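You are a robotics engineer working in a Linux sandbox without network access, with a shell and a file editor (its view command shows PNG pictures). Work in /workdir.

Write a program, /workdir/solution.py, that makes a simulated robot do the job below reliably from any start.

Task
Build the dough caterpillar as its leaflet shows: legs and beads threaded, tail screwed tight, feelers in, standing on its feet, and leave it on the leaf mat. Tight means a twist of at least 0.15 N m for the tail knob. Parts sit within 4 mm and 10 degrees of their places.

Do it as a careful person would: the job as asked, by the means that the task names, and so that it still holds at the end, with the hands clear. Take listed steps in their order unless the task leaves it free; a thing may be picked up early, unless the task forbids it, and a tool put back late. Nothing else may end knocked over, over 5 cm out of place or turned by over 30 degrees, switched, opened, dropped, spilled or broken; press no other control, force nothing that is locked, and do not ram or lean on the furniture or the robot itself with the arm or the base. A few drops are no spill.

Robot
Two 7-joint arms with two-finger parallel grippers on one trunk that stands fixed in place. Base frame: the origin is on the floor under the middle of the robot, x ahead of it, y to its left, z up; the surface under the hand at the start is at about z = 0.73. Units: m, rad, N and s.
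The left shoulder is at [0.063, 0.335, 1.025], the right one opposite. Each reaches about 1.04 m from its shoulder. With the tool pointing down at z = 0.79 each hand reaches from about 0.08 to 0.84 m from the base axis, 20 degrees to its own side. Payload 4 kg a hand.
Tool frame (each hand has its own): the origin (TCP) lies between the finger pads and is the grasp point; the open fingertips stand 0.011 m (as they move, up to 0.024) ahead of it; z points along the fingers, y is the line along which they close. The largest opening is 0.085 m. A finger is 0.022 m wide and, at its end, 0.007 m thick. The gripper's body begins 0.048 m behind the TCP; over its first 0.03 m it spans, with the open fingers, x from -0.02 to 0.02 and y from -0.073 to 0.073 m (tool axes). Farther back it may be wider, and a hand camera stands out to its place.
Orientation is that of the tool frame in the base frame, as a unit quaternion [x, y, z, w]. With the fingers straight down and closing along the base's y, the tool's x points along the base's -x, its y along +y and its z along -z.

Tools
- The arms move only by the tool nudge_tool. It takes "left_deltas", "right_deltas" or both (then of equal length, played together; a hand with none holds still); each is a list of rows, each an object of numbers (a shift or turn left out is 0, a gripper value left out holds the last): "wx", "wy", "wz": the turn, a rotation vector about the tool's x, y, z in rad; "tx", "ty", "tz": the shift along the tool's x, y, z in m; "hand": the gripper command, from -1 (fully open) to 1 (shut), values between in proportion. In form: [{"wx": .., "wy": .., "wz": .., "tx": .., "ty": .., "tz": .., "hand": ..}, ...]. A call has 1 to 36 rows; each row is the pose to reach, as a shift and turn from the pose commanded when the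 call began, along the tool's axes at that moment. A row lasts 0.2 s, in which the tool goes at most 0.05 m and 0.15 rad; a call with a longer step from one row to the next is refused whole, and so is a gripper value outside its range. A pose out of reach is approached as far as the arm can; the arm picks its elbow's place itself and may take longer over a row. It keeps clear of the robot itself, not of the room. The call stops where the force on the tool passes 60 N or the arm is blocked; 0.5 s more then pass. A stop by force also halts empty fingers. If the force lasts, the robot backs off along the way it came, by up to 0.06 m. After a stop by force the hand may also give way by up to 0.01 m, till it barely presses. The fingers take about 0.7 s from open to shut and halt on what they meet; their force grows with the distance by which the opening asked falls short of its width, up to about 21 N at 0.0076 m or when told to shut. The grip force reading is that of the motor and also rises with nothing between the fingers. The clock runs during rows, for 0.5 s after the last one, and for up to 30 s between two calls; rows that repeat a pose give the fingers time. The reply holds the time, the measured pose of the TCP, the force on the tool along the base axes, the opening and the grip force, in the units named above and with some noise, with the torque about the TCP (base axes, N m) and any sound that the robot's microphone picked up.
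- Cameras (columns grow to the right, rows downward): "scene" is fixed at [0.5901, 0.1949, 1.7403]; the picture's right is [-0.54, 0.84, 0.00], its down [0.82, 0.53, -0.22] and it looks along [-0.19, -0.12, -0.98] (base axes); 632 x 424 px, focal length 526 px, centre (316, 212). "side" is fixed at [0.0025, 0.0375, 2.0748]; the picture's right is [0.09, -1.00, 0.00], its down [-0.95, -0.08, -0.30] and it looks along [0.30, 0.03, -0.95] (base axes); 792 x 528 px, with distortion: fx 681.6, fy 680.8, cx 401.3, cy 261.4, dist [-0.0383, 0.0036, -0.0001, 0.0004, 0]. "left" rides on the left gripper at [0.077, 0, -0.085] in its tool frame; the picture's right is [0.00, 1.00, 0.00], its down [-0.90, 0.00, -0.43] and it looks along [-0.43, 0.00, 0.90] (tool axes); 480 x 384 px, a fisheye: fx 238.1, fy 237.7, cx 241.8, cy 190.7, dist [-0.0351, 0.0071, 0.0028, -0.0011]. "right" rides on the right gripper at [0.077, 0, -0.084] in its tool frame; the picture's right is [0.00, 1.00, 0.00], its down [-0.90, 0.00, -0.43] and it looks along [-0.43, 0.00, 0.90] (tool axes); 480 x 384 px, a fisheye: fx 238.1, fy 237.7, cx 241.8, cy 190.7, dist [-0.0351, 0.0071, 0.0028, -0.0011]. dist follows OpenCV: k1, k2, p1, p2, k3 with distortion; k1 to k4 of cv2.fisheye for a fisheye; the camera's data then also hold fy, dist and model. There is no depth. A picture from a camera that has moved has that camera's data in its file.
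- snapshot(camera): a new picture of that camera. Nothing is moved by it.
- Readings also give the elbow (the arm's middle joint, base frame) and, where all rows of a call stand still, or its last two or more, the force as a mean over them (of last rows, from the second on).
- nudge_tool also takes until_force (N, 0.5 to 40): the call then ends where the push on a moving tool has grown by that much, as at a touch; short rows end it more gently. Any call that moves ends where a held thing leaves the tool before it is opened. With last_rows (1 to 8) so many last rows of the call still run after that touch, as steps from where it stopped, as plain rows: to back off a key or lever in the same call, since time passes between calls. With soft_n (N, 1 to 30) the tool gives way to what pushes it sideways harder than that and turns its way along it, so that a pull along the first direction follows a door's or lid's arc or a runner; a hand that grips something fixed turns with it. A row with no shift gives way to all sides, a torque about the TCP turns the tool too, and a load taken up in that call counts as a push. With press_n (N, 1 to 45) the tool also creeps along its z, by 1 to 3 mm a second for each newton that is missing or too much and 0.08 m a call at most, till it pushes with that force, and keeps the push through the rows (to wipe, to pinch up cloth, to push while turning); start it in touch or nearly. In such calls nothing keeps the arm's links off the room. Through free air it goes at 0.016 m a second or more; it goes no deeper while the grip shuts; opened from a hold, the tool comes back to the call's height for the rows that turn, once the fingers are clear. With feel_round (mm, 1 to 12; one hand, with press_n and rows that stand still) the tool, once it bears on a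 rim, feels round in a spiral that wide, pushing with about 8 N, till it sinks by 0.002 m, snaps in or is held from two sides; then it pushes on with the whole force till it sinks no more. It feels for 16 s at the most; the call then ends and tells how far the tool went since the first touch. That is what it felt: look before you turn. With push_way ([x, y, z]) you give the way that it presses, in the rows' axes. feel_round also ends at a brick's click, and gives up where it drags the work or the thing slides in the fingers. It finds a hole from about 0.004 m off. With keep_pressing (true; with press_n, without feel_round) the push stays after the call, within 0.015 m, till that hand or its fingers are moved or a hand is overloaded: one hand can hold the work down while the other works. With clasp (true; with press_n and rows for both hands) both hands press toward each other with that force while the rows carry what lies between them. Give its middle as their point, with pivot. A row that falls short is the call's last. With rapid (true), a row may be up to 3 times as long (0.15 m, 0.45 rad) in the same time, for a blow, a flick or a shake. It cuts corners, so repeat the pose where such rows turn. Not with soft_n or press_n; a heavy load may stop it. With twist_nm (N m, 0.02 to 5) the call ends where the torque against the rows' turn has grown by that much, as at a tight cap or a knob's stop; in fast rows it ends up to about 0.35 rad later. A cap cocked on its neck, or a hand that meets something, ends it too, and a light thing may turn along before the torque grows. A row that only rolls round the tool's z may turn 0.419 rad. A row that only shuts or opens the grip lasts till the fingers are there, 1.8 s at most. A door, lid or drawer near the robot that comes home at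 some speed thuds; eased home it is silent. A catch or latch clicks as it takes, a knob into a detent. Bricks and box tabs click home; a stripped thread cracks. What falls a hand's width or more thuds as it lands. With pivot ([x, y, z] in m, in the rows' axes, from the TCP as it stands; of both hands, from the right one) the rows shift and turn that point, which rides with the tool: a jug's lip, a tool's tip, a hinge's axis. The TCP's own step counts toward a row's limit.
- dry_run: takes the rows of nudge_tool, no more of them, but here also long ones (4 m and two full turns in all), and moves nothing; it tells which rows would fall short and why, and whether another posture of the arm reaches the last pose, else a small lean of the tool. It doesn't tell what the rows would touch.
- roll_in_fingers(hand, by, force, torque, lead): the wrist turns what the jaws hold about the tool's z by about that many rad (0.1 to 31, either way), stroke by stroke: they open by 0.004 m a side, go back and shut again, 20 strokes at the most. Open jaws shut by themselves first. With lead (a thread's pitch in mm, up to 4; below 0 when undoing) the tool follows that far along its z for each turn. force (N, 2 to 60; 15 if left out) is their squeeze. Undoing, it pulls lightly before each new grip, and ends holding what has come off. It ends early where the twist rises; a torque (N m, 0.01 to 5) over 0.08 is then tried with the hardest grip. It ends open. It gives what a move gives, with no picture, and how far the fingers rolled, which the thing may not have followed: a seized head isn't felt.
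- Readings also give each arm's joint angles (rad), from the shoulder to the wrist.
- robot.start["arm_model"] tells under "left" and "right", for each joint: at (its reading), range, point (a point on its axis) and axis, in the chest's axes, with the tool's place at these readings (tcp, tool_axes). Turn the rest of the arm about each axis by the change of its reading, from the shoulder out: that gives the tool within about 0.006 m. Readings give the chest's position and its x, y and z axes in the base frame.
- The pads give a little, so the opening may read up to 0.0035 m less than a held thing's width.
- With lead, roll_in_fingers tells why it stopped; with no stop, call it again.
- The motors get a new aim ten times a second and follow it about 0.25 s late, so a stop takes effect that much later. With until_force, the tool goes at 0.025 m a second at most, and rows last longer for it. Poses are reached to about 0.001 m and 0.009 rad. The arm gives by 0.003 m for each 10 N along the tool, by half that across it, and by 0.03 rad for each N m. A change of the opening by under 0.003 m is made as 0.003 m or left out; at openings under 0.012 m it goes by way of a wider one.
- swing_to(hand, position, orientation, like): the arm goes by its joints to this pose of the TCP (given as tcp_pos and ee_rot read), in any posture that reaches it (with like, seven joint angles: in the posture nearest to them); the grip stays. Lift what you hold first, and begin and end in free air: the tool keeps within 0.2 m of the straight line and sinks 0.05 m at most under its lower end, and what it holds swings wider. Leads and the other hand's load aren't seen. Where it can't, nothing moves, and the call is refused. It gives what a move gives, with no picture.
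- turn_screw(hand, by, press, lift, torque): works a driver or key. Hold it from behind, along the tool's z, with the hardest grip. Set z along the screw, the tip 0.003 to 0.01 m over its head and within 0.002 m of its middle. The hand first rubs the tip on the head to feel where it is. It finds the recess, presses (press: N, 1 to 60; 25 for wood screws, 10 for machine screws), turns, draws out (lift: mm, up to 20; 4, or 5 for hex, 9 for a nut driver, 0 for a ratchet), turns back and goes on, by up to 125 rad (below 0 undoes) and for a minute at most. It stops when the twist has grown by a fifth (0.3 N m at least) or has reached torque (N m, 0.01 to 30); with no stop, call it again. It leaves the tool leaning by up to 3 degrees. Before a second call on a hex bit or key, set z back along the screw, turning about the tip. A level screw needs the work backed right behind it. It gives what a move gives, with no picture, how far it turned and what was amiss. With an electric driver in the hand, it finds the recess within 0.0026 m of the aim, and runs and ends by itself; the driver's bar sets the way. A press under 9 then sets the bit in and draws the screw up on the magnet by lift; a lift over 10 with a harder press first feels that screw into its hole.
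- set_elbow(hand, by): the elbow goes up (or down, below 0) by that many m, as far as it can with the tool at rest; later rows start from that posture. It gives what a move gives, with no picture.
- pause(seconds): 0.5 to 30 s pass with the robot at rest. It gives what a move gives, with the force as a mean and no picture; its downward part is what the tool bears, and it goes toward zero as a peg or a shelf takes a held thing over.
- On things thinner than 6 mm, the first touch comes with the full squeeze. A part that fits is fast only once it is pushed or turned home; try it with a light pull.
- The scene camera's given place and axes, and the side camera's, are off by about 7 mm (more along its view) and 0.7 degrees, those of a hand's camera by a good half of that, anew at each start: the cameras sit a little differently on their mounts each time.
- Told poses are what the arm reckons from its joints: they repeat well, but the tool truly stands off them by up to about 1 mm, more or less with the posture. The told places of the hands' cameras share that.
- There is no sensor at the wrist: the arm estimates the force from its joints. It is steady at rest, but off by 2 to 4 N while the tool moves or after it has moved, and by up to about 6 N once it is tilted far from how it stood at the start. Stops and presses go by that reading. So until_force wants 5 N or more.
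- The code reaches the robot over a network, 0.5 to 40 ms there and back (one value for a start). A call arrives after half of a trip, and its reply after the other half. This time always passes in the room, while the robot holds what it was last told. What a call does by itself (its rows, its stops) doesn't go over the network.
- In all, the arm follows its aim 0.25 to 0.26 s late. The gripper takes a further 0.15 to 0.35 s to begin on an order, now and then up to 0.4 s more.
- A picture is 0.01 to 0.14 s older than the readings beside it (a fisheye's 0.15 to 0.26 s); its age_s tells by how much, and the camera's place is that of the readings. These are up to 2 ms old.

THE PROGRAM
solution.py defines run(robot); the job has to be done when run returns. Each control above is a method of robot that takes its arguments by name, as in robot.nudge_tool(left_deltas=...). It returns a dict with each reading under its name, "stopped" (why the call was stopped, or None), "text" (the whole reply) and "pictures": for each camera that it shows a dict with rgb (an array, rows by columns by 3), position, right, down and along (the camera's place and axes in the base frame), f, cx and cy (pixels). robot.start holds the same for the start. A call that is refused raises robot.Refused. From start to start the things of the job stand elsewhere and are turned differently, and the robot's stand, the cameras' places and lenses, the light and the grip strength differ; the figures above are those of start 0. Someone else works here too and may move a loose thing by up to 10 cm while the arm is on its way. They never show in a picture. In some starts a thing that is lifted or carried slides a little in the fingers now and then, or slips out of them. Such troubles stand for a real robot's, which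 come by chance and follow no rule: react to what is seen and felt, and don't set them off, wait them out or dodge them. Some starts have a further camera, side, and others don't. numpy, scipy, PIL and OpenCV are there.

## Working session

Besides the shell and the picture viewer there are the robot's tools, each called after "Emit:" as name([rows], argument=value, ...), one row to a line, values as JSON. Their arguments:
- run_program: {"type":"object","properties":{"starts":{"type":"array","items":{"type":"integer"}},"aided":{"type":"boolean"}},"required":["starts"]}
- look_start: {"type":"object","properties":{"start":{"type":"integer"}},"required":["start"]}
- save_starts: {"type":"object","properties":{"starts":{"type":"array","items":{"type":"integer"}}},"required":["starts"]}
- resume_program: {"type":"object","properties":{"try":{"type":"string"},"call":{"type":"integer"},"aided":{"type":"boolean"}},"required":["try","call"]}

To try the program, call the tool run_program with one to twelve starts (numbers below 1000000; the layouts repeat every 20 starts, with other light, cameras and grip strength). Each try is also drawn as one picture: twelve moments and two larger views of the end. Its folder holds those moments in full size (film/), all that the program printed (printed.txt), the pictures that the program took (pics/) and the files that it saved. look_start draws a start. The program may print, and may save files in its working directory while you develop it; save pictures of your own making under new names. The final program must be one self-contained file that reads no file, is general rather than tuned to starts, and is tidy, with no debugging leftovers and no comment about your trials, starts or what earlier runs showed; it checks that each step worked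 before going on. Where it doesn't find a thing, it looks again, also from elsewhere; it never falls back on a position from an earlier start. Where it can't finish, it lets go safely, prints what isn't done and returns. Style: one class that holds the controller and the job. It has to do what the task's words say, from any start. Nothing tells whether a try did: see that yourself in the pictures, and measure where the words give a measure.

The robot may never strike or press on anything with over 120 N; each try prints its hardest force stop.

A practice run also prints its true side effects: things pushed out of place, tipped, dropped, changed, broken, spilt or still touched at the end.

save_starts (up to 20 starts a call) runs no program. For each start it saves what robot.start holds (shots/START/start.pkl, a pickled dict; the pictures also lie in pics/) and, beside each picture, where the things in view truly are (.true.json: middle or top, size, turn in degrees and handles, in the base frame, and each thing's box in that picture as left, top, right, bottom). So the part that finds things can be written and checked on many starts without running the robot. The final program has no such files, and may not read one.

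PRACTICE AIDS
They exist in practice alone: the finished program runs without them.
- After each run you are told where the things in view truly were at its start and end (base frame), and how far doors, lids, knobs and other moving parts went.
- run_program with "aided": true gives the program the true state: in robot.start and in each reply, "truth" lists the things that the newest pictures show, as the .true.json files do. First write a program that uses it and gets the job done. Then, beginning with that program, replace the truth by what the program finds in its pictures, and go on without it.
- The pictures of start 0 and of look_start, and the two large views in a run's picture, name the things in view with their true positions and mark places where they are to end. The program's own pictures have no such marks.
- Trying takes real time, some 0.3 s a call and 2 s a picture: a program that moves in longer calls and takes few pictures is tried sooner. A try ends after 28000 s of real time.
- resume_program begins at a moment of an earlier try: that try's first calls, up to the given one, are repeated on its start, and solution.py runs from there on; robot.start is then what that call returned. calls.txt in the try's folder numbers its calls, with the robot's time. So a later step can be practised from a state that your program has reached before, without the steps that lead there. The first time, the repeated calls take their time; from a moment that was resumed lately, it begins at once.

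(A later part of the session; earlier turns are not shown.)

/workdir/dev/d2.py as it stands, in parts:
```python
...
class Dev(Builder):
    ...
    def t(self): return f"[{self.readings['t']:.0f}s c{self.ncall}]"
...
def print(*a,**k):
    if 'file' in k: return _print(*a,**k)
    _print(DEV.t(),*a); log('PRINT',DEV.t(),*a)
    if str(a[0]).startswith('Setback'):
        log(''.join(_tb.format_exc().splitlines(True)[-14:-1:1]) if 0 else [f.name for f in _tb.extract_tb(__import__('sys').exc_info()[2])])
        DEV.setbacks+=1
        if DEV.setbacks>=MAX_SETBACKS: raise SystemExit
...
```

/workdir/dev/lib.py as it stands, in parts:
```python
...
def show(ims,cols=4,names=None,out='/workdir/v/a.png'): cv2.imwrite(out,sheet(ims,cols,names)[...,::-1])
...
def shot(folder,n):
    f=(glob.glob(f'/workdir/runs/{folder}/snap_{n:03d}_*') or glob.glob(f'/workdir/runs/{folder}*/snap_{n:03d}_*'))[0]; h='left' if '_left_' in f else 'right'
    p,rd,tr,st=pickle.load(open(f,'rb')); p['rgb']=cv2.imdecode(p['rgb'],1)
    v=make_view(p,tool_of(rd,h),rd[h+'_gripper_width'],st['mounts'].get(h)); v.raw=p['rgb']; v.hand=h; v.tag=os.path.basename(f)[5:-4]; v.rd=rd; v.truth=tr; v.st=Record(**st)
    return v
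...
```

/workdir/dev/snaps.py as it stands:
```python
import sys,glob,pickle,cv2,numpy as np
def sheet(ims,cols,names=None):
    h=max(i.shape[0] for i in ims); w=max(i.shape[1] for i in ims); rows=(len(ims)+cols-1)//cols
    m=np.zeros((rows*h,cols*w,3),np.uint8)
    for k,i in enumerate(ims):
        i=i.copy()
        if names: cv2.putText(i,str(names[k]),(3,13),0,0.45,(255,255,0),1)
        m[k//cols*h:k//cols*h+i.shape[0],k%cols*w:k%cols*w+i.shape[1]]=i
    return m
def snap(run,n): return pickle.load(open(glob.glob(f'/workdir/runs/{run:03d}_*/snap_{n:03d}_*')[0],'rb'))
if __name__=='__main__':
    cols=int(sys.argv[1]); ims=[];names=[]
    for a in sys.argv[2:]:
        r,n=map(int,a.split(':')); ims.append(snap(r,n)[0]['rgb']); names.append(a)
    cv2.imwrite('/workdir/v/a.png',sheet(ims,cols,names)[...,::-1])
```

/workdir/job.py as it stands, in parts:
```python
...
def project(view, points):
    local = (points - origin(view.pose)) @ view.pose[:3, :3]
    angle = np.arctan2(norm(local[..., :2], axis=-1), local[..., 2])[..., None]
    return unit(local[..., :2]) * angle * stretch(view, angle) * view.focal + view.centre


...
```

```bash
cd /workdir; for s in 3 12 11 10 13 8 6; do echo "== $s"; grep -h "force \[\|grip .*pick_up 0.04\|PRINT\|ELBOW" runs/040_start$s/log.txt | awk '/force/{printf "F%s@%.1f ",$5,$6*1000} /grip /{printf "(%.0f>%.1f:%s) ",$6*1000,$8*1000,$9} /PRINT/{printf "\n  !%s %s %s %s %s %s %s\n",$3,$5,$6,$7,$8,$9,$10} /ELBOW/{printf "E%s ",$6}' | sed -E 's/F[0-9]{2}\.[0-9]+@[0-9.]+ //g'; done
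```

```text
== 3
F1.37@41.2 (41>41.6:1.2) F0.87@41.6 
  !c191] stopped in row 4 (right hand):
F1.27@40.1 
  !c231] stopped in row 25 (right hand):

  !c267] the left hand fell short. 
F1.13@41.2 F0.67@41.2 (40>40.9:1.5) F1.3@40.9 (41>44.8:0.2) F0.67@40.9 F0.83@40.1 
  !c492] stopped in row 2 (right hand):
(41>41.6:1.0) F0.93@41.6 
  !c535] stopped in row 1 (left hand):
== 12
F1.07@41.1 F0.77@41.1 
  !c192] stopped in row 3 (right hand):
(41>51.3:1.2) F1.07@41.1 
  !c235] stopped in row 1 (left hand):

  !c263] the orange is no longer where
F0.0@42.2 F0.57@40.5 
  !c305] the right hand doesn't get hold
F1.0@41.5 F1.03@41.5 
  !c392] stopped in row 4 (right hand):
== 11
F0.8@41.5 
  !c122] stopped in row 1 (right hand):
F1.27@40.8 F1.67@40.8 F0.8@41.5 F1.2@40.5 F1.07@41.1 
  !c659] caterpillar is built and stands on
== 10
F0.97@41.2 F0.7@41.2 F0.6@40.3 
  !c162] the right hand doesn't get hold
F1.6@39.9 F1.33@41.2 (41>41.6:1.8) F1.13@41.6 F1.4@41.2 
  !c664] caterpillar is built and stands on
== 13
F1.33@41.3 F1.63@40.4 
  !c181] the left hand fell short. 
F1.7@40.8 F1.83@40.4 F1.87@40.8 
  !c639] caterpillar is built and stands on
== 8
F1.57@41.3 (41>41.6:1.0) F1.27@41.6 F0.87@41.3 F1.2@41.3 (41>41.6:1.1) F0.9@41.6 
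  !c613] caterpillar is built and stands on
== 6
F1.43@40.7 F1.53@40.3 F1.27@40.3 F1.3@39.9 F1.3@39.9 
```

```bash
cd /workdir; grep -h "grip.*close_on 0.04" runs/040_start*/log.txt | awk '{printf "%s:%s>%.1f:%s  ",$4,$6,$8*1000,$9}'; echo; grep -h "grip.*close_on 0.04" runs/040_start6/log.txt; for s in 3 12 11; do echo "== $s"; grep -h -B9 "PRINT.*left the tool" runs/040_start$s/log.txt | grep "force \[\|held \|nudge_tool" | cut -c1-175 | sed -E 's/ +/ /g; s/\[.stopped.*//'; done
```

```text
right:0.045>50.4:19.5  left:0.045>50.8:19.9  right:0.045>50.7:19.2  left:0.045>50.7:19.2  right:0.045>50.3:17.8  left:0.045>48.8:20.8  left:0.045>48.8:20.6  right:0.045>51.1:18.9  right:0.045>49.6:19.4  left:0.045>49.6:19.9  right:0.045>50.0:19.2  left:0.045>50.8:19.5  right:0.045>51.3:19.4  right:0.045>50.7:19.8  right:0.045>50.4:19.6  right:0.045>50.4:15.3  right:0.045>50.7:20.0  
      grip [70s c35] right close_on 0.045 -> 0.0496 19.4
      grip [654s c423] left close_on 0.045 -> 0.0496 19.9
== 3
 force [308s c183] right 0.87 0.0416
 [314s c185] nudge_tool look_from_both_sides<feel_onto_rod right [0.5204, 0.0332, 1.0341] F [1.1, 0.8, -0.2] w 0.0416 
 [324s c191] nudge_tool set_down<deliver right [0.5037, -0.2339, 0.7602] F [0.5, 2.7, 2.1] w 0.0412 
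PRINT [324s c191] Setback: stopped in row 4 (right hand): the held thing left the tool; the commanded pose is now the measured one.
 force [390s c228] right 1.27 0.0401
 [396s c229] nudge_tool deliver<bring right [0.4892, -0.0307, 1.0269] F [-1.9, -1.1, 0.5] w 0.0391 
PRINT [397s c231] Setback: stopped in row 25 (right hand): the held thing left the tool; the commanded pose is now the measured one.
 held 0.62 [ 0.9 0.5 0.8 0.1 -0.8 0. ] change [ 0. 0. -0. 0. 0. -0.] w 0.0401 true-est [-0.11 -0.47 -0.87] tilt 1 yaw 96.0 vs 0
 held 0.59 [ 0.9 0.5 0.8 0.1 -0.8 0. ] change [ 0. 0. 0. 0. -0. 0.] w 0.0401 true-est [ 0.68 -0.79 -0.9 ] tilt 1 yaw 96.0 vs 0
 held 0.55 [ 0.9 0.5 0.9 0. -0.8 0. ] change [ 0. 0. 0. -0. 0. 0.] w 0.0401 true-est [-0.24 -0.7 -0.54] tilt 1 yaw 96.0 vs 0
 [819s c486] nudge_tool lower<deliver right [0.4823, 0.0988, 0.9294] F [-0.3, -1.1, 2.5] w 0.0401 
PRINT [829s c492] Setback: stopped in row 2 (right hand): the held thing left the tool; the commanded pose is now the measured one.
 force [896s c529] left 0.93 0.0416
 [896s c530] nudge_tool deliver<bring left [0.3376, 0.2115, 0.7773] F [-1.5, -1.2, -0.9] w 0.0412 
PRINT [901s c535] Setback: stopped in row 1 (left hand): the held thing left the tool; the commanded pose is now the measured one.
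== 12
 force [320s c186] right 0.77 0.0411
 [322s c187] nudge_tool deliver<bring right [0.4741, -0.2465, 0.8269] F [1.2, 2.9, -1.3] w 0.0411 
PRINT [326s c192] Setback: stopped in row 3 (right hand): the held thing left the tool; the commanded pose is now the measured one.
 force [392s c229] left 1.07 0.0411
 [393s c230] nudge_tool deliver<bring left [0.4521, 0.3368, 0.7791] F [1.6, -1.4, -1.5] w 0.0411 
PRINT [402s c235] Setback: stopped in row 1 (left hand): the held thing left the tool; the commanded pose is now the measured one.
 held 0.93 [-0. -0.1 -0. 0. -0.6 0. ] change [ 0. -0. 0. 0. -0.2 0. ] w 0.0415 true-est [ 0.03 0.17 -0.34] tilt 1 yaw -11.0 vs 92
 held 0.90 [ 0. -0.1 -0. 0.1 -0.8 0. ] change [ 0. -0. -0. 0. -0.2 0. ] w 0.0415 true-est [-0.02 0.48 -0.21] tilt 1 yaw -11.0 vs 91
 held 0.81 [ 0. -0.2 -0. 0. -1. 0. ] change [ 0. -0. 0. -0. -0.2 0. ] w 0.0411 true-est [-0.64 -0.46 -0.64] tilt 2 yaw -11.0 vs 91
 [698s c386] nudge_tool lower<deliver right [0.4899, 0.0903, 0.8629] F [1.4, 2.4, -1.6] w 0.0415 
 [711s c392] nudge_tool set_down<deliver right [0.4731, -0.2456, 0.761] F [1.1, 3.4, -0.6] w 0.0415 
PRINT [711s c392] Setback: stopped in row 4 (right hand): the held thing left the tool; the commanded pose is now the measured one.
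== 11
 force [202s c116] right 0.8 0.0415
 [203s c117] nudge_tool deliver<bring right [0.3608, -0.0031, 0.7772] F [-1.0, -0.6, -0.5] w 0.0415 
PRINT [208s c122] Setback: stopped in row 1 (right hand): the held thing left the tool; the commanded pose is now the measured one.
```

```bash
cd /workdir; for s in 3 13; do grep -h -B7 -A1 "PRINT.*fell short" runs/040_start$s/log.txt | cut -c1-190 | sed -E 's/ +/ /g'; echo; done
```

```text
 plan orange right cost 2.3 toll 0.0 from [ 505.01 -146.88] heading -89 lean 50 to [ 490. 99.12 1024.45] heading -0 high
 look 50 [455s c259] right fetch<bring
 find_parts orange 1 views: [([505.3, -146.3], -2, 'up')]
 plan orange right cost 1.9 toll 0.0 from [ 505.25 -146.33] heading -32 lean 40 to [ 490. 99.12 1024.45] heading -0 
 look 51 [464s c263] right fetch<bring
 find_parts orange 1 views: [([504.7, -146.3], 19, 'LYING')]
 plan orange left cost 9.0 toll 0.0 from [ 504.66 -146.34] heading -161 lean 50 to [ 490. 99.12 1024.45] heading -0 
PRINT [477s c267] Setback: the left hand fell short.
['build', 'thread', 'bring', 'fetch', 'travel', 'move', 'play', 'play']

 look 36 [291s c177] left survey<survey
 look 37 [292s c179] right survey<survey
 is_there orange z 0.837 score 0.85 cover [0.93 0.89] dz 1.0 True
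SURVEY [292s c179] 07:35:29 count 3 body [487.8 100.63 752.32] 1.6 squared True tight False feelers [] mat [535.5 40.7 0. ] leaflet 0.016 next ['threading the legs and beads']
 find_parts leg 2 views: [([388.1, -198.8], 4, 'up'), ([425.8, 333.6], -172, 'up')]
 plan leg left cost 2.3 toll 0.0 from [ 388.06 -198.84] heading 4 lean 40 to [ 487.8 100.63 1011.32] heading 2 
 plan leg left cost 2.3 toll 0.0 from [ 388.06 -198.84] heading 4 lean 40 to [ 487.8 100.63 1011.32] heading 2 
PRINT [301s c181] Setback: the left hand fell short.
['build', 'thread', 'bring', 'fetch', 'travel', 'move', 'play', 'play']
```

```bash
cd /workdir; printf 'def run(robot):\n    print(robot.start["t"])\n' > solution.py; sed -n '30,38p;419,426p' runs/040_start6/calls.txt | cut -c1-150; grep -n "roll_in" runs/040_start6/log.txt | cut -c1-260
```

```text
30 64.2 s pause
31 64.3 s snapshot
32 65.6 s nudge_tool
33 67.7 s nudge_tool
34 68.6 s set_elbow
35 70.4 s nudge_tool
36 71.1 s nudge_tool
37 74.7 s nudge_tool
38 75.6 s nudge_tool
419 647.9 s snapshot
420 649.3 s nudge_tool
421 651.4 s nudge_tool
422 652.2 s set_elbow
423 654.3 s nudge_tool
424 658.9 s nudge_tool
425 660.2 s nudge_tool
426 661.2 s pause
286:      [839s c488] roll_in_fingers tighten_knob<screw_tail right [0.4906, 0.103, 1.0125] F [0.2, 0.0, -0.2] w 0.0473 ['fingers rolled: 9.495', 'strokes: 5', 'stopped: the twist at the wrist rose to the torque asked for']
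287:      [852s c490] roll_in_fingers tighten_knob<screw_tail right [0.4907, 0.1029, 1.0135] F [0.5, 1.3, 1.4] w 0.0473 ['fingers rolled: 0.14', 'strokes: 2', 'stopped: the twist at the wrist rose to the torque asked for']
```

Emit:
resume_program(try="040_start6", call=45)

```text
start 6: the program ran to its end; ended at 88 s after 0 calls; force stops 0; side effects: none; picture: runs/041_start6/film.png
truly, at the start (base frame, m): leaf mat top [0.535, 0.04, 0.732], turned -90.0 degrees; caterpillar head middle [0.518, -0.014, 0.864], turned -14.0 degrees; leg piece middle [0.326, 0.087, 0.735], turned -14.0 degrees; dough bead middle [0.334, -0.011, 0.748], turned 102.0 degrees; dough bead middle [0.453, 0.339, 0.748], turned 71.0 degrees; leg piece middle [0.356, -0.237, 0.735], turned 53.0 degrees; dough bead middle [0.311, -0.083, 0.748], turned 80.0 degrees; dough bead middle [0.333, 0.171, 0.748], turned 84.0 degrees; leg piece middle [0.346, 0.301, 0.735], turned -171.0 degrees; dough bead middle [0.485, -0.216, 0.748], turned 77.0 degrees; feeler middle [0.566, 0.348, 0.765], turned 78.0 degrees; feeler middle [0.556, 0.301, 0.765], turned 78.0 degrees; tail knob middle [0.557, -0.234, 0.747], turned -82.0 degrees; door lever middle [0.089, 0.522, 1.021], turned to -0.0 degrees (shut 0.0, open 40.0); feeler block middle [0.561, 0.324, 0.741], turned -102.0 degrees
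truly, at the end (base frame, m): leaf mat top [0.535, 0.04, 0.732], turned -90.0 degrees; caterpillar head middle [0.49, 0.101, 0.864], turned 0.0 degrees; leg piece middle [0.326, 0.087, 0.735], turned -14.0 degrees; dough bead middle [0.334, -0.011, 0.748], turned 102.0 degrees; dough bead middle [0.453, 0.339, 0.748], turned 71.0 degrees; leg piece middle [0.356, -0.237, 0.735], turned 53.0 degrees; dough bead middle [0.311, -0.083, 0.748], turned 80.0 degrees; dough bead middle [0.333, 0.171, 0.748], turned 84.0 degrees; leg piece middle [0.346, 0.301, 0.735], turned -171.0 degrees; dough bead middle [0.485, -0.216, 0.748], turned 77.0 degrees; feeler middle [0.566, 0.348, 0.765], turned 78.0 degrees; feeler middle [0.556, 0.301, 0.765], turned 78.0 degrees; tail knob middle [0.557, -0.234, 0.747], turned -82.0 degrees; feeler block middle [0.561, 0.324, 0.741], turned -102.0 degrees; heart middle [0.467, -0.383, 0.739], turned -80.0 degrees; door lever middle [0.089, 0.522, 1.021], turned to -0.0 degrees (shut 0.0, open 40.0)
truly, parts that move: door lever turns from 0 (shut) to 40 (open) degrees: -0 at the start, -0 to -0 on the way, -0 at the end
87.6
```

Emit:
resume_program(try="040_start6", call=487)

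```text
start 6: the program ran to its end; ended at 790 s after 0 calls; force stops 0; side effects: grub head is still touched; grub tail is still touched; picture: runs/042_start6/film.png
truly, at the start (base frame, m): leaf mat top [0.535, 0.04, 0.732], turned -90.0 degrees; caterpillar head middle [0.518, -0.014, 0.864], turned -14.0 degrees; leg piece middle [0.326, 0.087, 0.735], turned -14.0 degrees; dough bead middle [0.334, -0.011, 0.748], turned 102.0 degrees; dough bead middle [0.453, 0.339, 0.748], turned 71.0 degrees; leg piece middle [0.356, -0.237, 0.735], turned 53.0 degrees; dough bead middle [0.311, -0.083, 0.748], turned 80.0 degrees; dough bead middle [0.333, 0.171, 0.748], turned 84.0 degrees; leg piece middle [0.346, 0.301, 0.735], turned -171.0 degrees; dough bead middle [0.485, -0.216, 0.748], turned 77.0 degrees; feeler middle [0.566, 0.348, 0.765], turned 78.0 degrees; feeler middle [0.556, 0.301, 0.765], turned 78.0 degrees; tail knob middle [0.557, -0.234, 0.747], turned -82.0 degrees; door lever middle [0.089, 0.522, 1.021], turned to -0.0 degrees (shut 0.0, open 40.0); feeler block middle [0.561, 0.324, 0.741], turned -102.0 degrees
truly, at the end (base frame, m): leaf mat top [0.535, 0.04, 0.732], turned -90.0 degrees; caterpillar head middle [0.492, 0.103, 0.865], turned 0.0 degrees; leg piece middle [0.502, 0.103, 0.779], turned 1.0 degrees; dough bead middle [0.491, 0.103, 0.92], turned 77.0 degrees; dough bead middle [0.491, 0.103, 0.966], turned 76.0 degrees; leg piece middle [0.501, 0.103, 0.943], turned 1.0 degrees; dough bead middle [0.492, 0.104, 0.884], turned 51.0 degrees; dough bead middle [0.492, 0.103, 0.802], turned 59.0 degrees; leg piece middle [0.502, 0.103, 0.861], turned 1.0 degrees; dough bead middle [0.492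, 0.103, 0.838], turned 109.0 degrees; feeler middle [0.566, 0.348, 0.765], turned 78.0 degrees; feeler middle [0.556, 0.301, 0.765], turned 78.0 degrees; tail knob middle [0.492, 0.103, 1.001], turned -168.0 degrees; feeler block middle [0.561, 0.324, 0.741], turned -102.0 degrees; dough caterpillar leaflet middle [0.766, 0.027, 0.863], turned -90.0 degrees
truly, parts that move: door lever turns from 0 (shut) to 40 (open) degrees: -0 at the start, -0 to -0 on the way, -0 at the end; gift box left inner wall turns from 90 (shut) to 0 (open) degrees: 0 at the start, 0 to 0 on the way, 0 at the end
790.2
```

```bash
cd /workdir; cat > dev/t46.py <<'E'
exec(open('dev/lib.py').read())
ims=[];names=[]
for f,n in (('040_start3',50),('040_start3',51),('040_start3',49),('040_start9',4)):
    v=shot(f,n); 
    c=[t for t in v.truth if (t['name']=='dough bead' and t['centre'][1]<-0.12 and t['centre'][0]>0.45) or (f.endswith('9') and 'head' in t['name'])][0]
    p=project(v,np.array([[*c['centre'][:2],0.754]]))[0].astype(int); r=50 if n!=49 else 25
    ims.append(cv2.resize(v.raw[max(p[1]-r,0):p[1]+r,max(p[0]-r,0):p[0]+r],(300,300),interpolation=cv2.INTER_CUBIC)); names.append(v.tag[:24]); print(c)
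show(ims,4,names)
E
python3 dev/t46.py
```

```text
{'name': 'dough bead', 'centre': [0.505, -0.147, 0.754], 'size': [0.044, 0.044, 0.036], 'yaw': 139.0, 'tilt': 50, 'foot_top_z': [0.718, 0.789]}
{'name': 'dough bead', 'centre': [0.505, -0.147, 0.754], 'size': [0.044, 0.044, 0.036], 'yaw': 139.0, 'tilt': 50, 'foot_top_z': [0.718, 0.789]}
{'name': 'dough bead', 'centre': [0.505, -0.147, 0.754], 'size': [0.044, 0.044, 0.036], 'yaw': 139.0, 'tilt': 50, 'foot_top_z': [0.718, 0.789]}
{'name': 'caterpillar head', 'centre': [0.55, 0.033, 0.864], 'size': [0.054, 0.054, 0.265], 'yaw': -23.0, 'tilt': 0, 'foot_top_z': [0.732, 0.997]}
```

View /workdir/v/a.png

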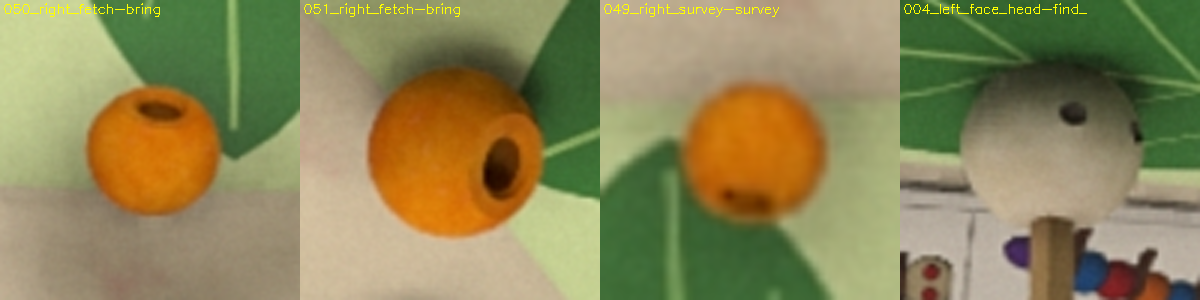

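```bash
cd /workdir; wc -l src/*; cat src/a_geometry.py src/b_shapes.py src/c_seeing.py
```

```text
  114 src/a_geometry.py
  133 src/b_shapes.py
  201 src/c_seeing.py
  157 src/d_finding.py
   92 src/e_arms.py
  477 src/f_control.py
  335 src/g_job.py
    4 src/z_run.py
 1513 total
"""Builds the dough caterpillar of the leaflet and leaves it standing on the leaf mat.

The head is stood on the mat with its rod up, the legs and beads are threaded from above, and
the tail knob is screwed on while the other hand holds the head. The caterpillar is then tipped
onto its feet and gets its feelers. Everything is found with the two hand cameras, by fitting
the outlines of the parts to the edges in the pictures.
"""
from itertools import product
from types import SimpleNamespace as Record

import cv2
import numpy as np
from numpy.linalg import inv, norm
from scipy.spatial.transform import Rotation

MM = 0.001
DEG = np.pi / 180
UP = np.array([0.0, 0.0, 1.0])
HANDS = ("left", "right")
TABLE = 0.73
MAT, MAT_TOP = (0.2, 0.4), TABLE + 2 * MM
LEAFLET_WIDTH, LEAFLET_HEIGHT, LEAFLET_SLOPE = 0.42, 0.265, 0.72
TURNS = np.arange(0, 360, 30) * DEG


# ------------------------------------------------------------------ poses, as 4 x 4 matrices

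def frame(position=(0, 0, 0), turn=(0, 0, 0)):
    """The pose with that position and rotation vector; stacks of them give stacks."""
    position, turn = np.broadcast_arrays(np.asarray(position, float), np.asarray(turn, float))
    pose = np.zeros(turn.shape[:-1] + (4, 4))
    matrices = Rotation.from_rotvec(turn.reshape(-1, 3).copy()).as_matrix()
    pose[..., :3, :3] = matrices.reshape(turn.shape + (3,))
    pose[..., :3, 3] = position
    pose[..., 3, 3] = 1
    return pose


def origin(pose):
    return pose[..., :3, 3]


def turn_of(pose):
    turns = Rotation.from_matrix(pose[..., :3, :3].reshape(-1, 3, 3)).as_rotvec()
    return turns.reshape(pose.shape[:-2] + (3,))


def apply(pose, points):
    return points @ np.swapaxes(pose[..., :3, :3], -1, -2) + pose[..., None, :3, 3]


def moved(pose, shift):
    return frame(shift) @ pose


def placed(pose, position):
    return moved(pose, position - origin(pose))


def at_height(pose, z):
    return moved(pose, np.multiply.outer(z - pose[..., 2, 3], UP))


def upright(position, yaw=0.0):
    return frame(position, np.multiply.outer(yaw, UP))


def aim(position, heading, lean=0.0):
    """A tool pose, fingers down, that leans them toward the heading and its camera away."""
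    return upright(position, heading) @ frame(turn=(0, np.pi - lean, 0))


def on_its_side(position, heading):
    """The pose of a lying part: z toward the heading, x down."""
    return upright(position, heading) @ frame(turn=(0, np.pi / 2, 0))


def heading_of(pose):
    """The heading of a pose made by aim; for an upright or lying part, the one it was made with."""
    return np.arctan2(-pose[..., 0, 1], pose[..., 1, 1])


def stands(pose):
    return pose[2, 2] > 0.7


def toward(heading):
    return np.array([np.cos(heading), np.sin(heading), 0.0])


def wrap(angle):
    return (angle + np.pi) % (2 * np.pi) - np.pi


def unit(vectors):
    return vectors / np.maximum(norm(vectors, axis=-1, keepdims=True), 1e-12)


def apart(one, other):
    """The level distance between two poses."""
    return norm((origin(one) - origin(other))[..., :2], axis=-1)


def between(start, end, swing, share):
    """The pose a share of the way along a straight move that swings so far about the vertical."""
    rest = turn_of(inv(start) @ upright((0, 0, 0), -swing) @ end)
    pose = upright((0, 0, 0), swing * share) @ start @ frame(turn=rest * share)
    return placed(pose, origin(start) + (origin(end) - origin(start)) * share)


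def difference(one, other):
    """How far two poses are apart, and by what angle."""
    step = inv(one) @ other
    return norm(origin(step)), norm(turn_of(step))


# ------------------------------------------------------------------ the parts

# A shape is a list of convex pieces. Each has a mix of red, green and blue that reads higher
# inside its outline than outside. A piece that is `facing` somewhere is a hole in a surface.
MIX = {"blue": (-1, 0, 1), "orange": (1, 0, -1), "red": (1, -1, 0), "purple": (0, -3, 2.4),
       "pale": (0, 0, 2), "cream": (1, -2, 1), "wood": (2, 0, -2), "brown": (0.1, -1.3, 0),
       "dark": (-0.4, -0.5, -0.3), "dark blue": (0, -0.5, -1), "dark orange": (-1, -0.3, 0),
       "dark red": (-1.2, 0, 0)}
# Hue in degrees, saturation and brightness, each from and to, with the table taken for white.
COLOURS = {"blue": (180, 230, 0.45, 1, 0.2, 2), "orange": (18, 55, 0.6, 1, 0.4, 2),
           "red": (-25, 12, 0.52, 1, 0.25, 2), "purple": (240, 300, 0.28, 1, 0.2, 2),
           "brown": (-25, 32, 0.1, 0.6, 0.17, 0.72), "green": (80, 160, 0.09, 1, 0.3, 2),
           "wood": (10, 50, 0.2, 0.6, 0.45, 1.1)}


def piece(points, colour=None, facing=None):
    mix = None if colour is None else np.array(MIX[colour], float)
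    return Record(points=np.asarray(points, float) * MM, mix=mix, facing=facing)


def lathe(profile, sides=36):
    angles = np.arange(sides) * 2 * np.pi / sides
    return np.array([(r * np.cos(a), r * np.sin(a), z) for r, z in profile for a in angles])


def ball(radius, half_length, centre=0.0):
    angles = np.linspace(-1, 1, 13) * np.arcsin(half_length / radius)
    return lathe(zip(radius * np.cos(angles), centre + radius * np.sin(angles)))


def box(xs, ys, zs):
    return np.array([(x, y, z) for x in xs for y in ys for z in zs], float)


def plate(corners, side=1):
    return np.array([(x, side * y, z) for x, y in corners for z in (-5, 5)], float)


def posed(shape, pose):
    return [Record(points=apply(pose, each.points), mix=each.mix,
                   facing=None if each.facing is None else pose[:3, :3] @ each.facing)
            for each in shape]


def bead(colour):
    bores = [piece(lathe([(6.9, 16 * end)]), f"dark {colour}", end * UP) for end in (1, -1)]
    return [piece(ball(22.1, 18), colour)] + bores


def feeler(length):
    return [piece(ball(7.5, 7.5), "red"),
            piece(lathe([(3, 0), (3, 2.5 - length), (2, -length)], 16), "wood")]


def rod(start, colour="wood"):
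    """The rod, from so many mm above the head's middle up to its tip."""
    shaft = [piece(box((-4.5, 4.5), (-4.5, 4.5), (start, 224)), colour)] if start < 224 else []
    return shaft + [piece(lathe([(3.6, max(start, 224)), (3.6, 243), (2.8, 244)], 16), colour)]


# Each part's z runs along the rod, toward the tail, and its x toward the feet.
HUB = [(-14, 8.5), (-8.8, 14), (4.9, 14), (14, 4)]
SHANK = [(4.9, 14), (25.3, 21.8), (34, 21.8), (34, 11.5), (14, 4), (4.9, 4)]
TOE = [(25.3, 21.8), (27.2, 29), (31.5, 29), (34, 26), (34, 21.8)]
LEG = ([piece(np.r_[plate(HUB), plate(HUB, -1)], "brown")]
       + [piece(plate(corners, side), "brown") for corners in (SHANK, TOE) for side in (1, -1)]
       + [piece(box((-4.8, 4.8), (-4.8, 4.8), [5 * end]), "dark", end * UP) for end in (1, -1)])
KNOB = [piece(lathe([(15, -17), (16, -3.5), (14, 3), (10, 8), (6.7, 13), (1.5, 16)]), "purple")]
STICK = 51.5 * MM                      # from the middle of a feeler's ball to its foot
FEELER = feeler(51.5)
HEAD_BACK, ROD_TIP = 21 * MM, 244 * MM  # along the rod, from the middle of the head
HOLES = np.array([(-24.3, 11.35, -1.2), (-24.3, -11.35, -1.2)]) * MM
HOLE_DEPTH = 17 * MM
HEAD = [piece(ball(27, 21), "cream")] + [
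    piece([hole + (side * 0.467 * y, y, z) for y, z, _ in lathe([(3.4, 0)], 16)], "dark",
          unit(hole)) for hole, side in zip(HOLES / MM, (1, -1))]
BLOCK = [piece(box((-21, 69), (-20, 20), (-56.5, -34.5)), "wood")]   # about one of its feelers
# The open gripper as its own camera sees it: pad, finger, knuckle, links and palm, in tool axes.
GRIPPER = [piece(np.multiply(corners, (1, side, 1)), "dark") for side in (1, -1) for corners in (
    [(11.4, 48.5, -1.6), (11.3, 48.6, 6.2), (9.9, 41.6, 8.1), (-10.1, 42.3, 9.3),
     (-9.5, 41.8, -27)],
    [(7.7, 55.2, -25.1), (7.5, 55.3, -1.9), (7.4, 53.4, 3.1)],
    [(11.8, 56.3, -36), (12.9, 54.5, -32.9), (12.6, 52.5, -30.1)],
    [(8.1, 67.3, -35.3), (7.3, 60.9, -32.4)],
    [(12.6, 69.6, -66.7), (12.4, 73.1, -41.3), (12.4, 72.5, -38.7), (12.6, 70.2, -36.5),
     (13.1, 65.7, -35.9), (11.4, 62.3, -37.6)],
    [(-10.6, 61, -41.5), (-11, 58.2, -65.4)],
    [(17.9, 29.3, -67.7), (17.5, 40, -55.4), (17.5, 31.3, -47.7), (18.1, 20.7, -60)],
    [(8.8, 23.6, -56.4), (9, 20.1, -53.1), (8.9, 16.2, -51.2)],
    [(11.1, 16.3, -49.7), (11, 7.8, -49.7), (10.8, 3.8, -50.7)])]


SPINS = upright((0, 0, 0), TURNS)


def kind_of_part(shape, colour, symmetries, ways, soft=False, **measures):
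    """A kind of part; its symmetries are the turns after which it is the same.

    It is put in place in one of so many ways round. Its measures, in mm: the radius; the height
    of its middle when standing and lying; the least and greatest width of its patch of colour;
    the opening with which the fingers come, the squeezes that they may be told to shut to, and
    the least that they read with it gripped.
    """
    return Record(shape=shape, colour=colour, symmetries=symmetries, round=len(symmetries) > 1,
                  ways=SPINS[::len(SPINS) // ways], soft=soft,
                  **{name: np.multiply(value, MM) for name, value in measures.items()})


# A bead is soft and a firm grip narrows its bore, so it is held lightly and square to the rod.
PARTS = {
    "leg": kind_of_part(LEG, "brown", SPINS[:1], 1, radius=32, standing=5, lying=5,
                        patch=(25, 65), opening=48, squeezes=[0], gripped=25),
    "knob": kind_of_part(KNOB, "purple", SPINS, 12, radius=17, standing=17, lying=16,
                         patch=(24, 50), opening=55, squeezes=[0], gripped=28),
    "feeler": kind_of_part(FEELER, "red", SPINS, 12, radius=9, standing=56.5, lying=7.5,
                           patch=(9, 23), opening=35, squeezes=[9], gripped=11),
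    **{colour: kind_of_part(bead(colour), colour, np.r_[SPINS, SPINS @ frame(turn=(np.pi, 0, 0))],
                            4, soft=True, radius=23, standing=18, lying=22,
                            patch=(32, 68), opening=64, squeezes=[41, 40], gripped=37)
       for colour in ("blue", "orange", "red")}}
ORDER = ("leg", "blue", "orange", "leg", "red", "blue", "leg", "orange", "knob")
LENGTHS = np.array([2 * PARTS[kind].standing for kind in ORDER])
TOPS = HEAD_BACK + np.r_[0, np.cumsum(LENGTHS)]    # where so many parts end, from the head's middle
PLACES = frame(np.outer(TOPS[:-1] + LENGTHS / 2, UP))
STANDING, LYING = MAT_TOP + HEAD_BACK, MAT_TOP + 34 * MM   # the height of the head's middle


def body_shape(count):
    """The head and its rod with so many parts on it."""
    return HEAD + rod(21) + [each for kind, place in zip(ORDER[:count], PLACES)
                             for each in posed(PARTS[kind].shape, place) if each.facing is None]


# ------------------------------------------------------------------ pictures

def make_view(picture, tool, opening, mount=None):
    """A hand camera's picture, white-balanced on its bright parts, with the camera's pose.

    mount is the camera's pose in the tool's frame, and the told one where it is left out.
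    """
    rgb = picture["rgb"].astype(np.float32)
    brightness = rgb.sum(axis=2)
    low, high = np.percentile(brightness, (60, 90))
    white = np.median(rgb[(brightness >= low) & (brightness <= high)], axis=0)
    axes = np.column_stack([picture[axis] for axis in ("right", "down", "along")])
    told = frame(picture["position"], Rotation.from_matrix(axes).as_rotvec())
    return Record(rgb=cv2.GaussianBlur(rgb / np.maximum(white, 1), (0, 0), 0.6), tool=tool,
                  pose=told if mount is None else tool @ mount, dist=np.array(picture["dist"]),
                  focal=np.array([picture["f"], picture["fy"]]),
                  centre=np.array([picture["cx"], picture["cy"]]),
                  blanks=posed(fingers(opening), tool))


def fingers(opening):
    """Blank pieces for what the hand hides in its own picture."""
    half = opening / 2 / MM
    tip = 24 - 13 * (half / 42.5) ** 3
    blocks = [box((-11, 11), (half, half + 8), (tip - 38, tip)),
              box((-8, 8), (half, half + 14), (tip - 45, tip - 6)),
              np.r_[box((-14, 19), (half + 1, half + 30), [tip - 42]),
                    box((-19, 19), (0, 62), [-80]), box([-19], (0, 40), [-48])]]
    return [piece(block * (1, side, 1)) for block in blocks for side in (1, -1)]


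def hiding(view, shape):
    """The view with whatever a posed shape covers left out."""
    blanks = [piece(each.points / MM) for each in shape if each.facing is None]
    return Record(**{**vars(view), "blanks": view.blanks + blanks})


def from_tool(view):
    """The view in the frame of the tool that took it."""
    back = inv(view.tool)
    return Record(**{**vars(view), "pose": back @ view.pose, "blanks": posed(view.blanks, back)})


def stretch(view, angle):
    return np.polyval(np.r_[view.dist[::-1], 1], angle ** 2)


def project(view, points):
    local = (points - origin(view.pose)) @ view.pose[:3, :3]
    angle = np.arctan2(norm(local[..., :2], axis=-1), local[..., 2])[..., None]
    return unit(local[..., :2]) * angle * stretch(view, angle) * view.focal + view.centre


def sight(view, pixels):
    """The directions, in the base frame, in which those pixels look."""
    offset = (pixels - view.centre) / view.focal
    angle = radius = norm(offset, axis=-1, keepdims=True)
    for _ in range(6):
        angle = radius / stretch(view, angle)
    return np.concatenate([unit(offset) * np.sin(angle), np.cos(angle)], -1) @ view.pose[:3, :3].T


def in_picture(view, pixels, margin=6):
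    size = np.array(view.rgb.shape[1::-1])
    return (((pixels > margin) & (pixels < size - margin)).all(axis=-1)
            & (norm(pixels - view.centre, axis=-1) < 0.53 * size[0] - margin))


def sample(view, pixels):
    pixels = pixels.astype(np.float32)
    return cv2.remap(view.rgb, pixels[..., 0], pixels[..., 1], cv2.INTER_LINEAR)


def coloured(rgb, colour):
    hue, saturation, value = np.moveaxis(cv2.cvtColor(rgb, cv2.COLOR_RGB2HSV), -1, 0)
    first, last, pale, full, dark, bright = COLOURS[colour]
    return (((hue - first) % 360 < last - first) & (saturation > pale) & (saturation <= full)
            & (value > dark) & (value < bright))


def patches(view, colour, z):
    """The patches of a colour, each as the points where its pixels meet the level z."""
    mask = cv2.morphologyEx(coloured(view.rgb, colour).astype(np.uint8), cv2.MORPH_OPEN,
                            np.ones((3, 3), np.uint8))
    for blank in view.blanks:
        cv2.fillConvexPoly(mask, cv2.convexHull(project(view, blank.points).astype(np.int32)), 0)
    count, labels = cv2.connectedComponents(mask)
    eye, found = origin(view.pose), []
    for label in range(1, count):
        pixels = np.argwhere(labels == label)[:, ::-1]
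        rays = sight(view, pixels)
        if len(pixels) >= 15 and rays[:, 2].max() < -0.15:
            ranges = (z - eye[2]) / rays[:, 2]
            points = eye + rays * ranges[:, None]
            width = 2 * np.sqrt((ranges ** 2).sum() / view.focal.prod() / np.pi)
            found.append(Record(points=points, middle=points.mean(axis=0), width=width))
    return found


def outline(view, shape, spacing=2.5):
    """Points along the outline of a posed shape: in space, in the picture, normal and mix."""
    eye = origin(view.pose)
    shape = [each for each in shape if each.facing is None
             or each.facing @ unit(eye - each.points.mean(axis=0)) > 0.35]
    ahead = unit(sum(unit(each.points.mean(axis=0) - eye) for each in shape if each.mix is not None))
    across = unit(np.cross(ahead, view.pose[:3, 1]))
    axes = np.column_stack([across, np.cross(ahead, across), ahead])
    hulls, rims = [], []
    for each in shape:
        local = (each.points - eye) @ axes
        flat = local[:, :2] / np.maximum(local[:, 2:], 0.1 * norm(local, axis=1, keepdims=True))
        order = cv2.convexHull(flat.astype(np.float32), returnPoints=False)[:, 0]
        order = np.r_[order, order[0]]
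        outward = unit(np.diff(flat[order], axis=0)[:, ::-1] * (1, -1))
        if each.facing is None:
            hulls.append((each, outward, (outward * flat[order[1:]]).sum(axis=1)))
        if each.mix is not None:
            rims.append((each, each.points[order], outward))
    found = []
    for each, corners, outward in rims:
        angles = norm(np.diff(unit(corners - eye), axis=0), axis=1)
        lengths = np.r_[0, np.cumsum(angles)] * view.focal[0]
        marks = np.arange(spacing / 2, lengths[-1], spacing)
        side = np.searchsorted(lengths, marks) - 1
        share = (marks - lengths[side]) / np.diff(lengths)[side]
        ranges = norm(corners - eye, axis=1)
        share = share * ranges[side] / (share * ranges[side] + (1 - share) * ranges[side + 1])
        points = corners[side] + (corners[side + 1] - corners[side]) * share[:, None]
        local = (points - eye) @ axes
        beyond = local[:, :2] / local[:, 2:] + outward[side] * 1.5 / view.focal[0]
        pixels = project(view, points)
        keep = in_picture(view, pixels)
        for other, normals, limits in hulls:
            if other is not each and (each.facing is None or other.mix is None):
                keep &= (beyond @ normals.T > limits).any(axis=1)
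        along = unit(project(view, points + unit(np.diff(corners, axis=0))[side] * 1e-5) - pixels)
        found.append(np.c_[points, pixels, along[:, ::-1] * (1, -1),
                           np.tile(each.mix, (len(points), 1))][keep])
    return np.split(np.concatenate(found), (3, 5, 7), axis=1)


def edges(view, pixels, normals, mixes, reach):
    """How far along each normal the picture's edge lies, and how much that finding counts."""
    steps = np.arange(-reach - 1.5, reach + 1.6, 0.5)
    colours = sample(view, pixels[:, None] + normals[:, None] * steps[:, None])
    profile = (colours * mixes[:, None]).sum(axis=2)
    fall, steps = profile[:, :-4] - profile[:, 4:], steps[2:-2]
    left, middle, right = fall[:, :-2], fall[:, 1:-1], fall[:, 2:]
    peaks = np.where((middle >= left) & (middle >= right), middle, 0)
    best = np.argmax(peaks / (1 + (steps[1:-1] / reach) ** 2), axis=1)
    left, middle, right, peak = (row[np.arange(len(best)), best]
                                 for row in (left, middle, right, peaks))
    offsets = steps[1:-1][best] + 0.25 * (right - left) / np.maximum(2 * middle - left - right, 1e-6)
    return np.where(peak > 0, offsets, 0), np.clip((peak - 0.04) / 0.08, 0, 1)


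def fit(views, shape, guess, slack, reaches=(8, 5, 3, 2, 2), axes=np.eye(3), give=MM):
    """The pose near a guess at which a shape's outline lies on the edges in the pictures.

    slack is the uncertainty of the guess along and about the axes, in mm and degrees; the
    shape may also swell a little. Returns the pose and the share of the outline that the
    pictures bear out.
    """
    scale = np.r_[np.multiply(slack, np.repeat((MM, DEG), 3)), 0.4]
    change, pose, score = np.zeros(7), guess, 0.0
    for reach in reaches:
        slopes, gaps, weights = [], [], []
        for view in views:
            points, pixels, normals, mixes = outline(view, posed(shape, pose) + view.blanks)
            if len(points):
                offsets, counts = edges(view, pixels, normals, mixes, reach)
                pull = ((project(view, points + axes.T[:, None] * 1e-5) - pixels) * normals).sum(2)
                twist = np.cross((points - origin(pose)) @ axes, pull.T)
                swell = 1 + give * view.focal[0] / norm(points - origin(view.pose), axis=1)
                slopes.append(np.c_[pull.T / 1e-5, twist / 1e-5, swell] * scale)
                gaps.append(offsets - change[6] * scale[6] * swell)
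                weights.append(counts)
        if sum(map(len, gaps)) < 12:
            return guess, 0.0
        slopes, gaps, weights = (np.concatenate(rows) for rows in (slopes, gaps, weights))
        step = np.zeros(7)
        for tolerance in (reach, reach / 2, reach / 4, reach / 4):
            trust = weights / (1 + ((gaps - slopes @ step) / tolerance) ** 2) ** 2
            step = np.linalg.solve(slopes.T * trust @ slopes + np.eye(7),
                                   slopes.T * trust @ gaps - change)
        change += step
        score = np.mean(weights * np.exp(-(gaps - slopes @ step) ** 2))
        shift, turn = (change * scale)[:6].reshape(2, 3) @ axes.T
        pose = placed(frame(turn=turn) @ guess, origin(guess) + shift)
    return pose, score


def cover(view, shape, colour):
    """The share of a posed shape's outline that has the colour just inside it."""
    solid = [each for each in shape if each.facing is None]
    _, pixels, normals, _ = outline(view, solid + view.blanks)
    if len(pixels) < 6:
        return 0.0
    return coloured(sample(view, (pixels - 2 * normals)[None]), colour).mean()
```

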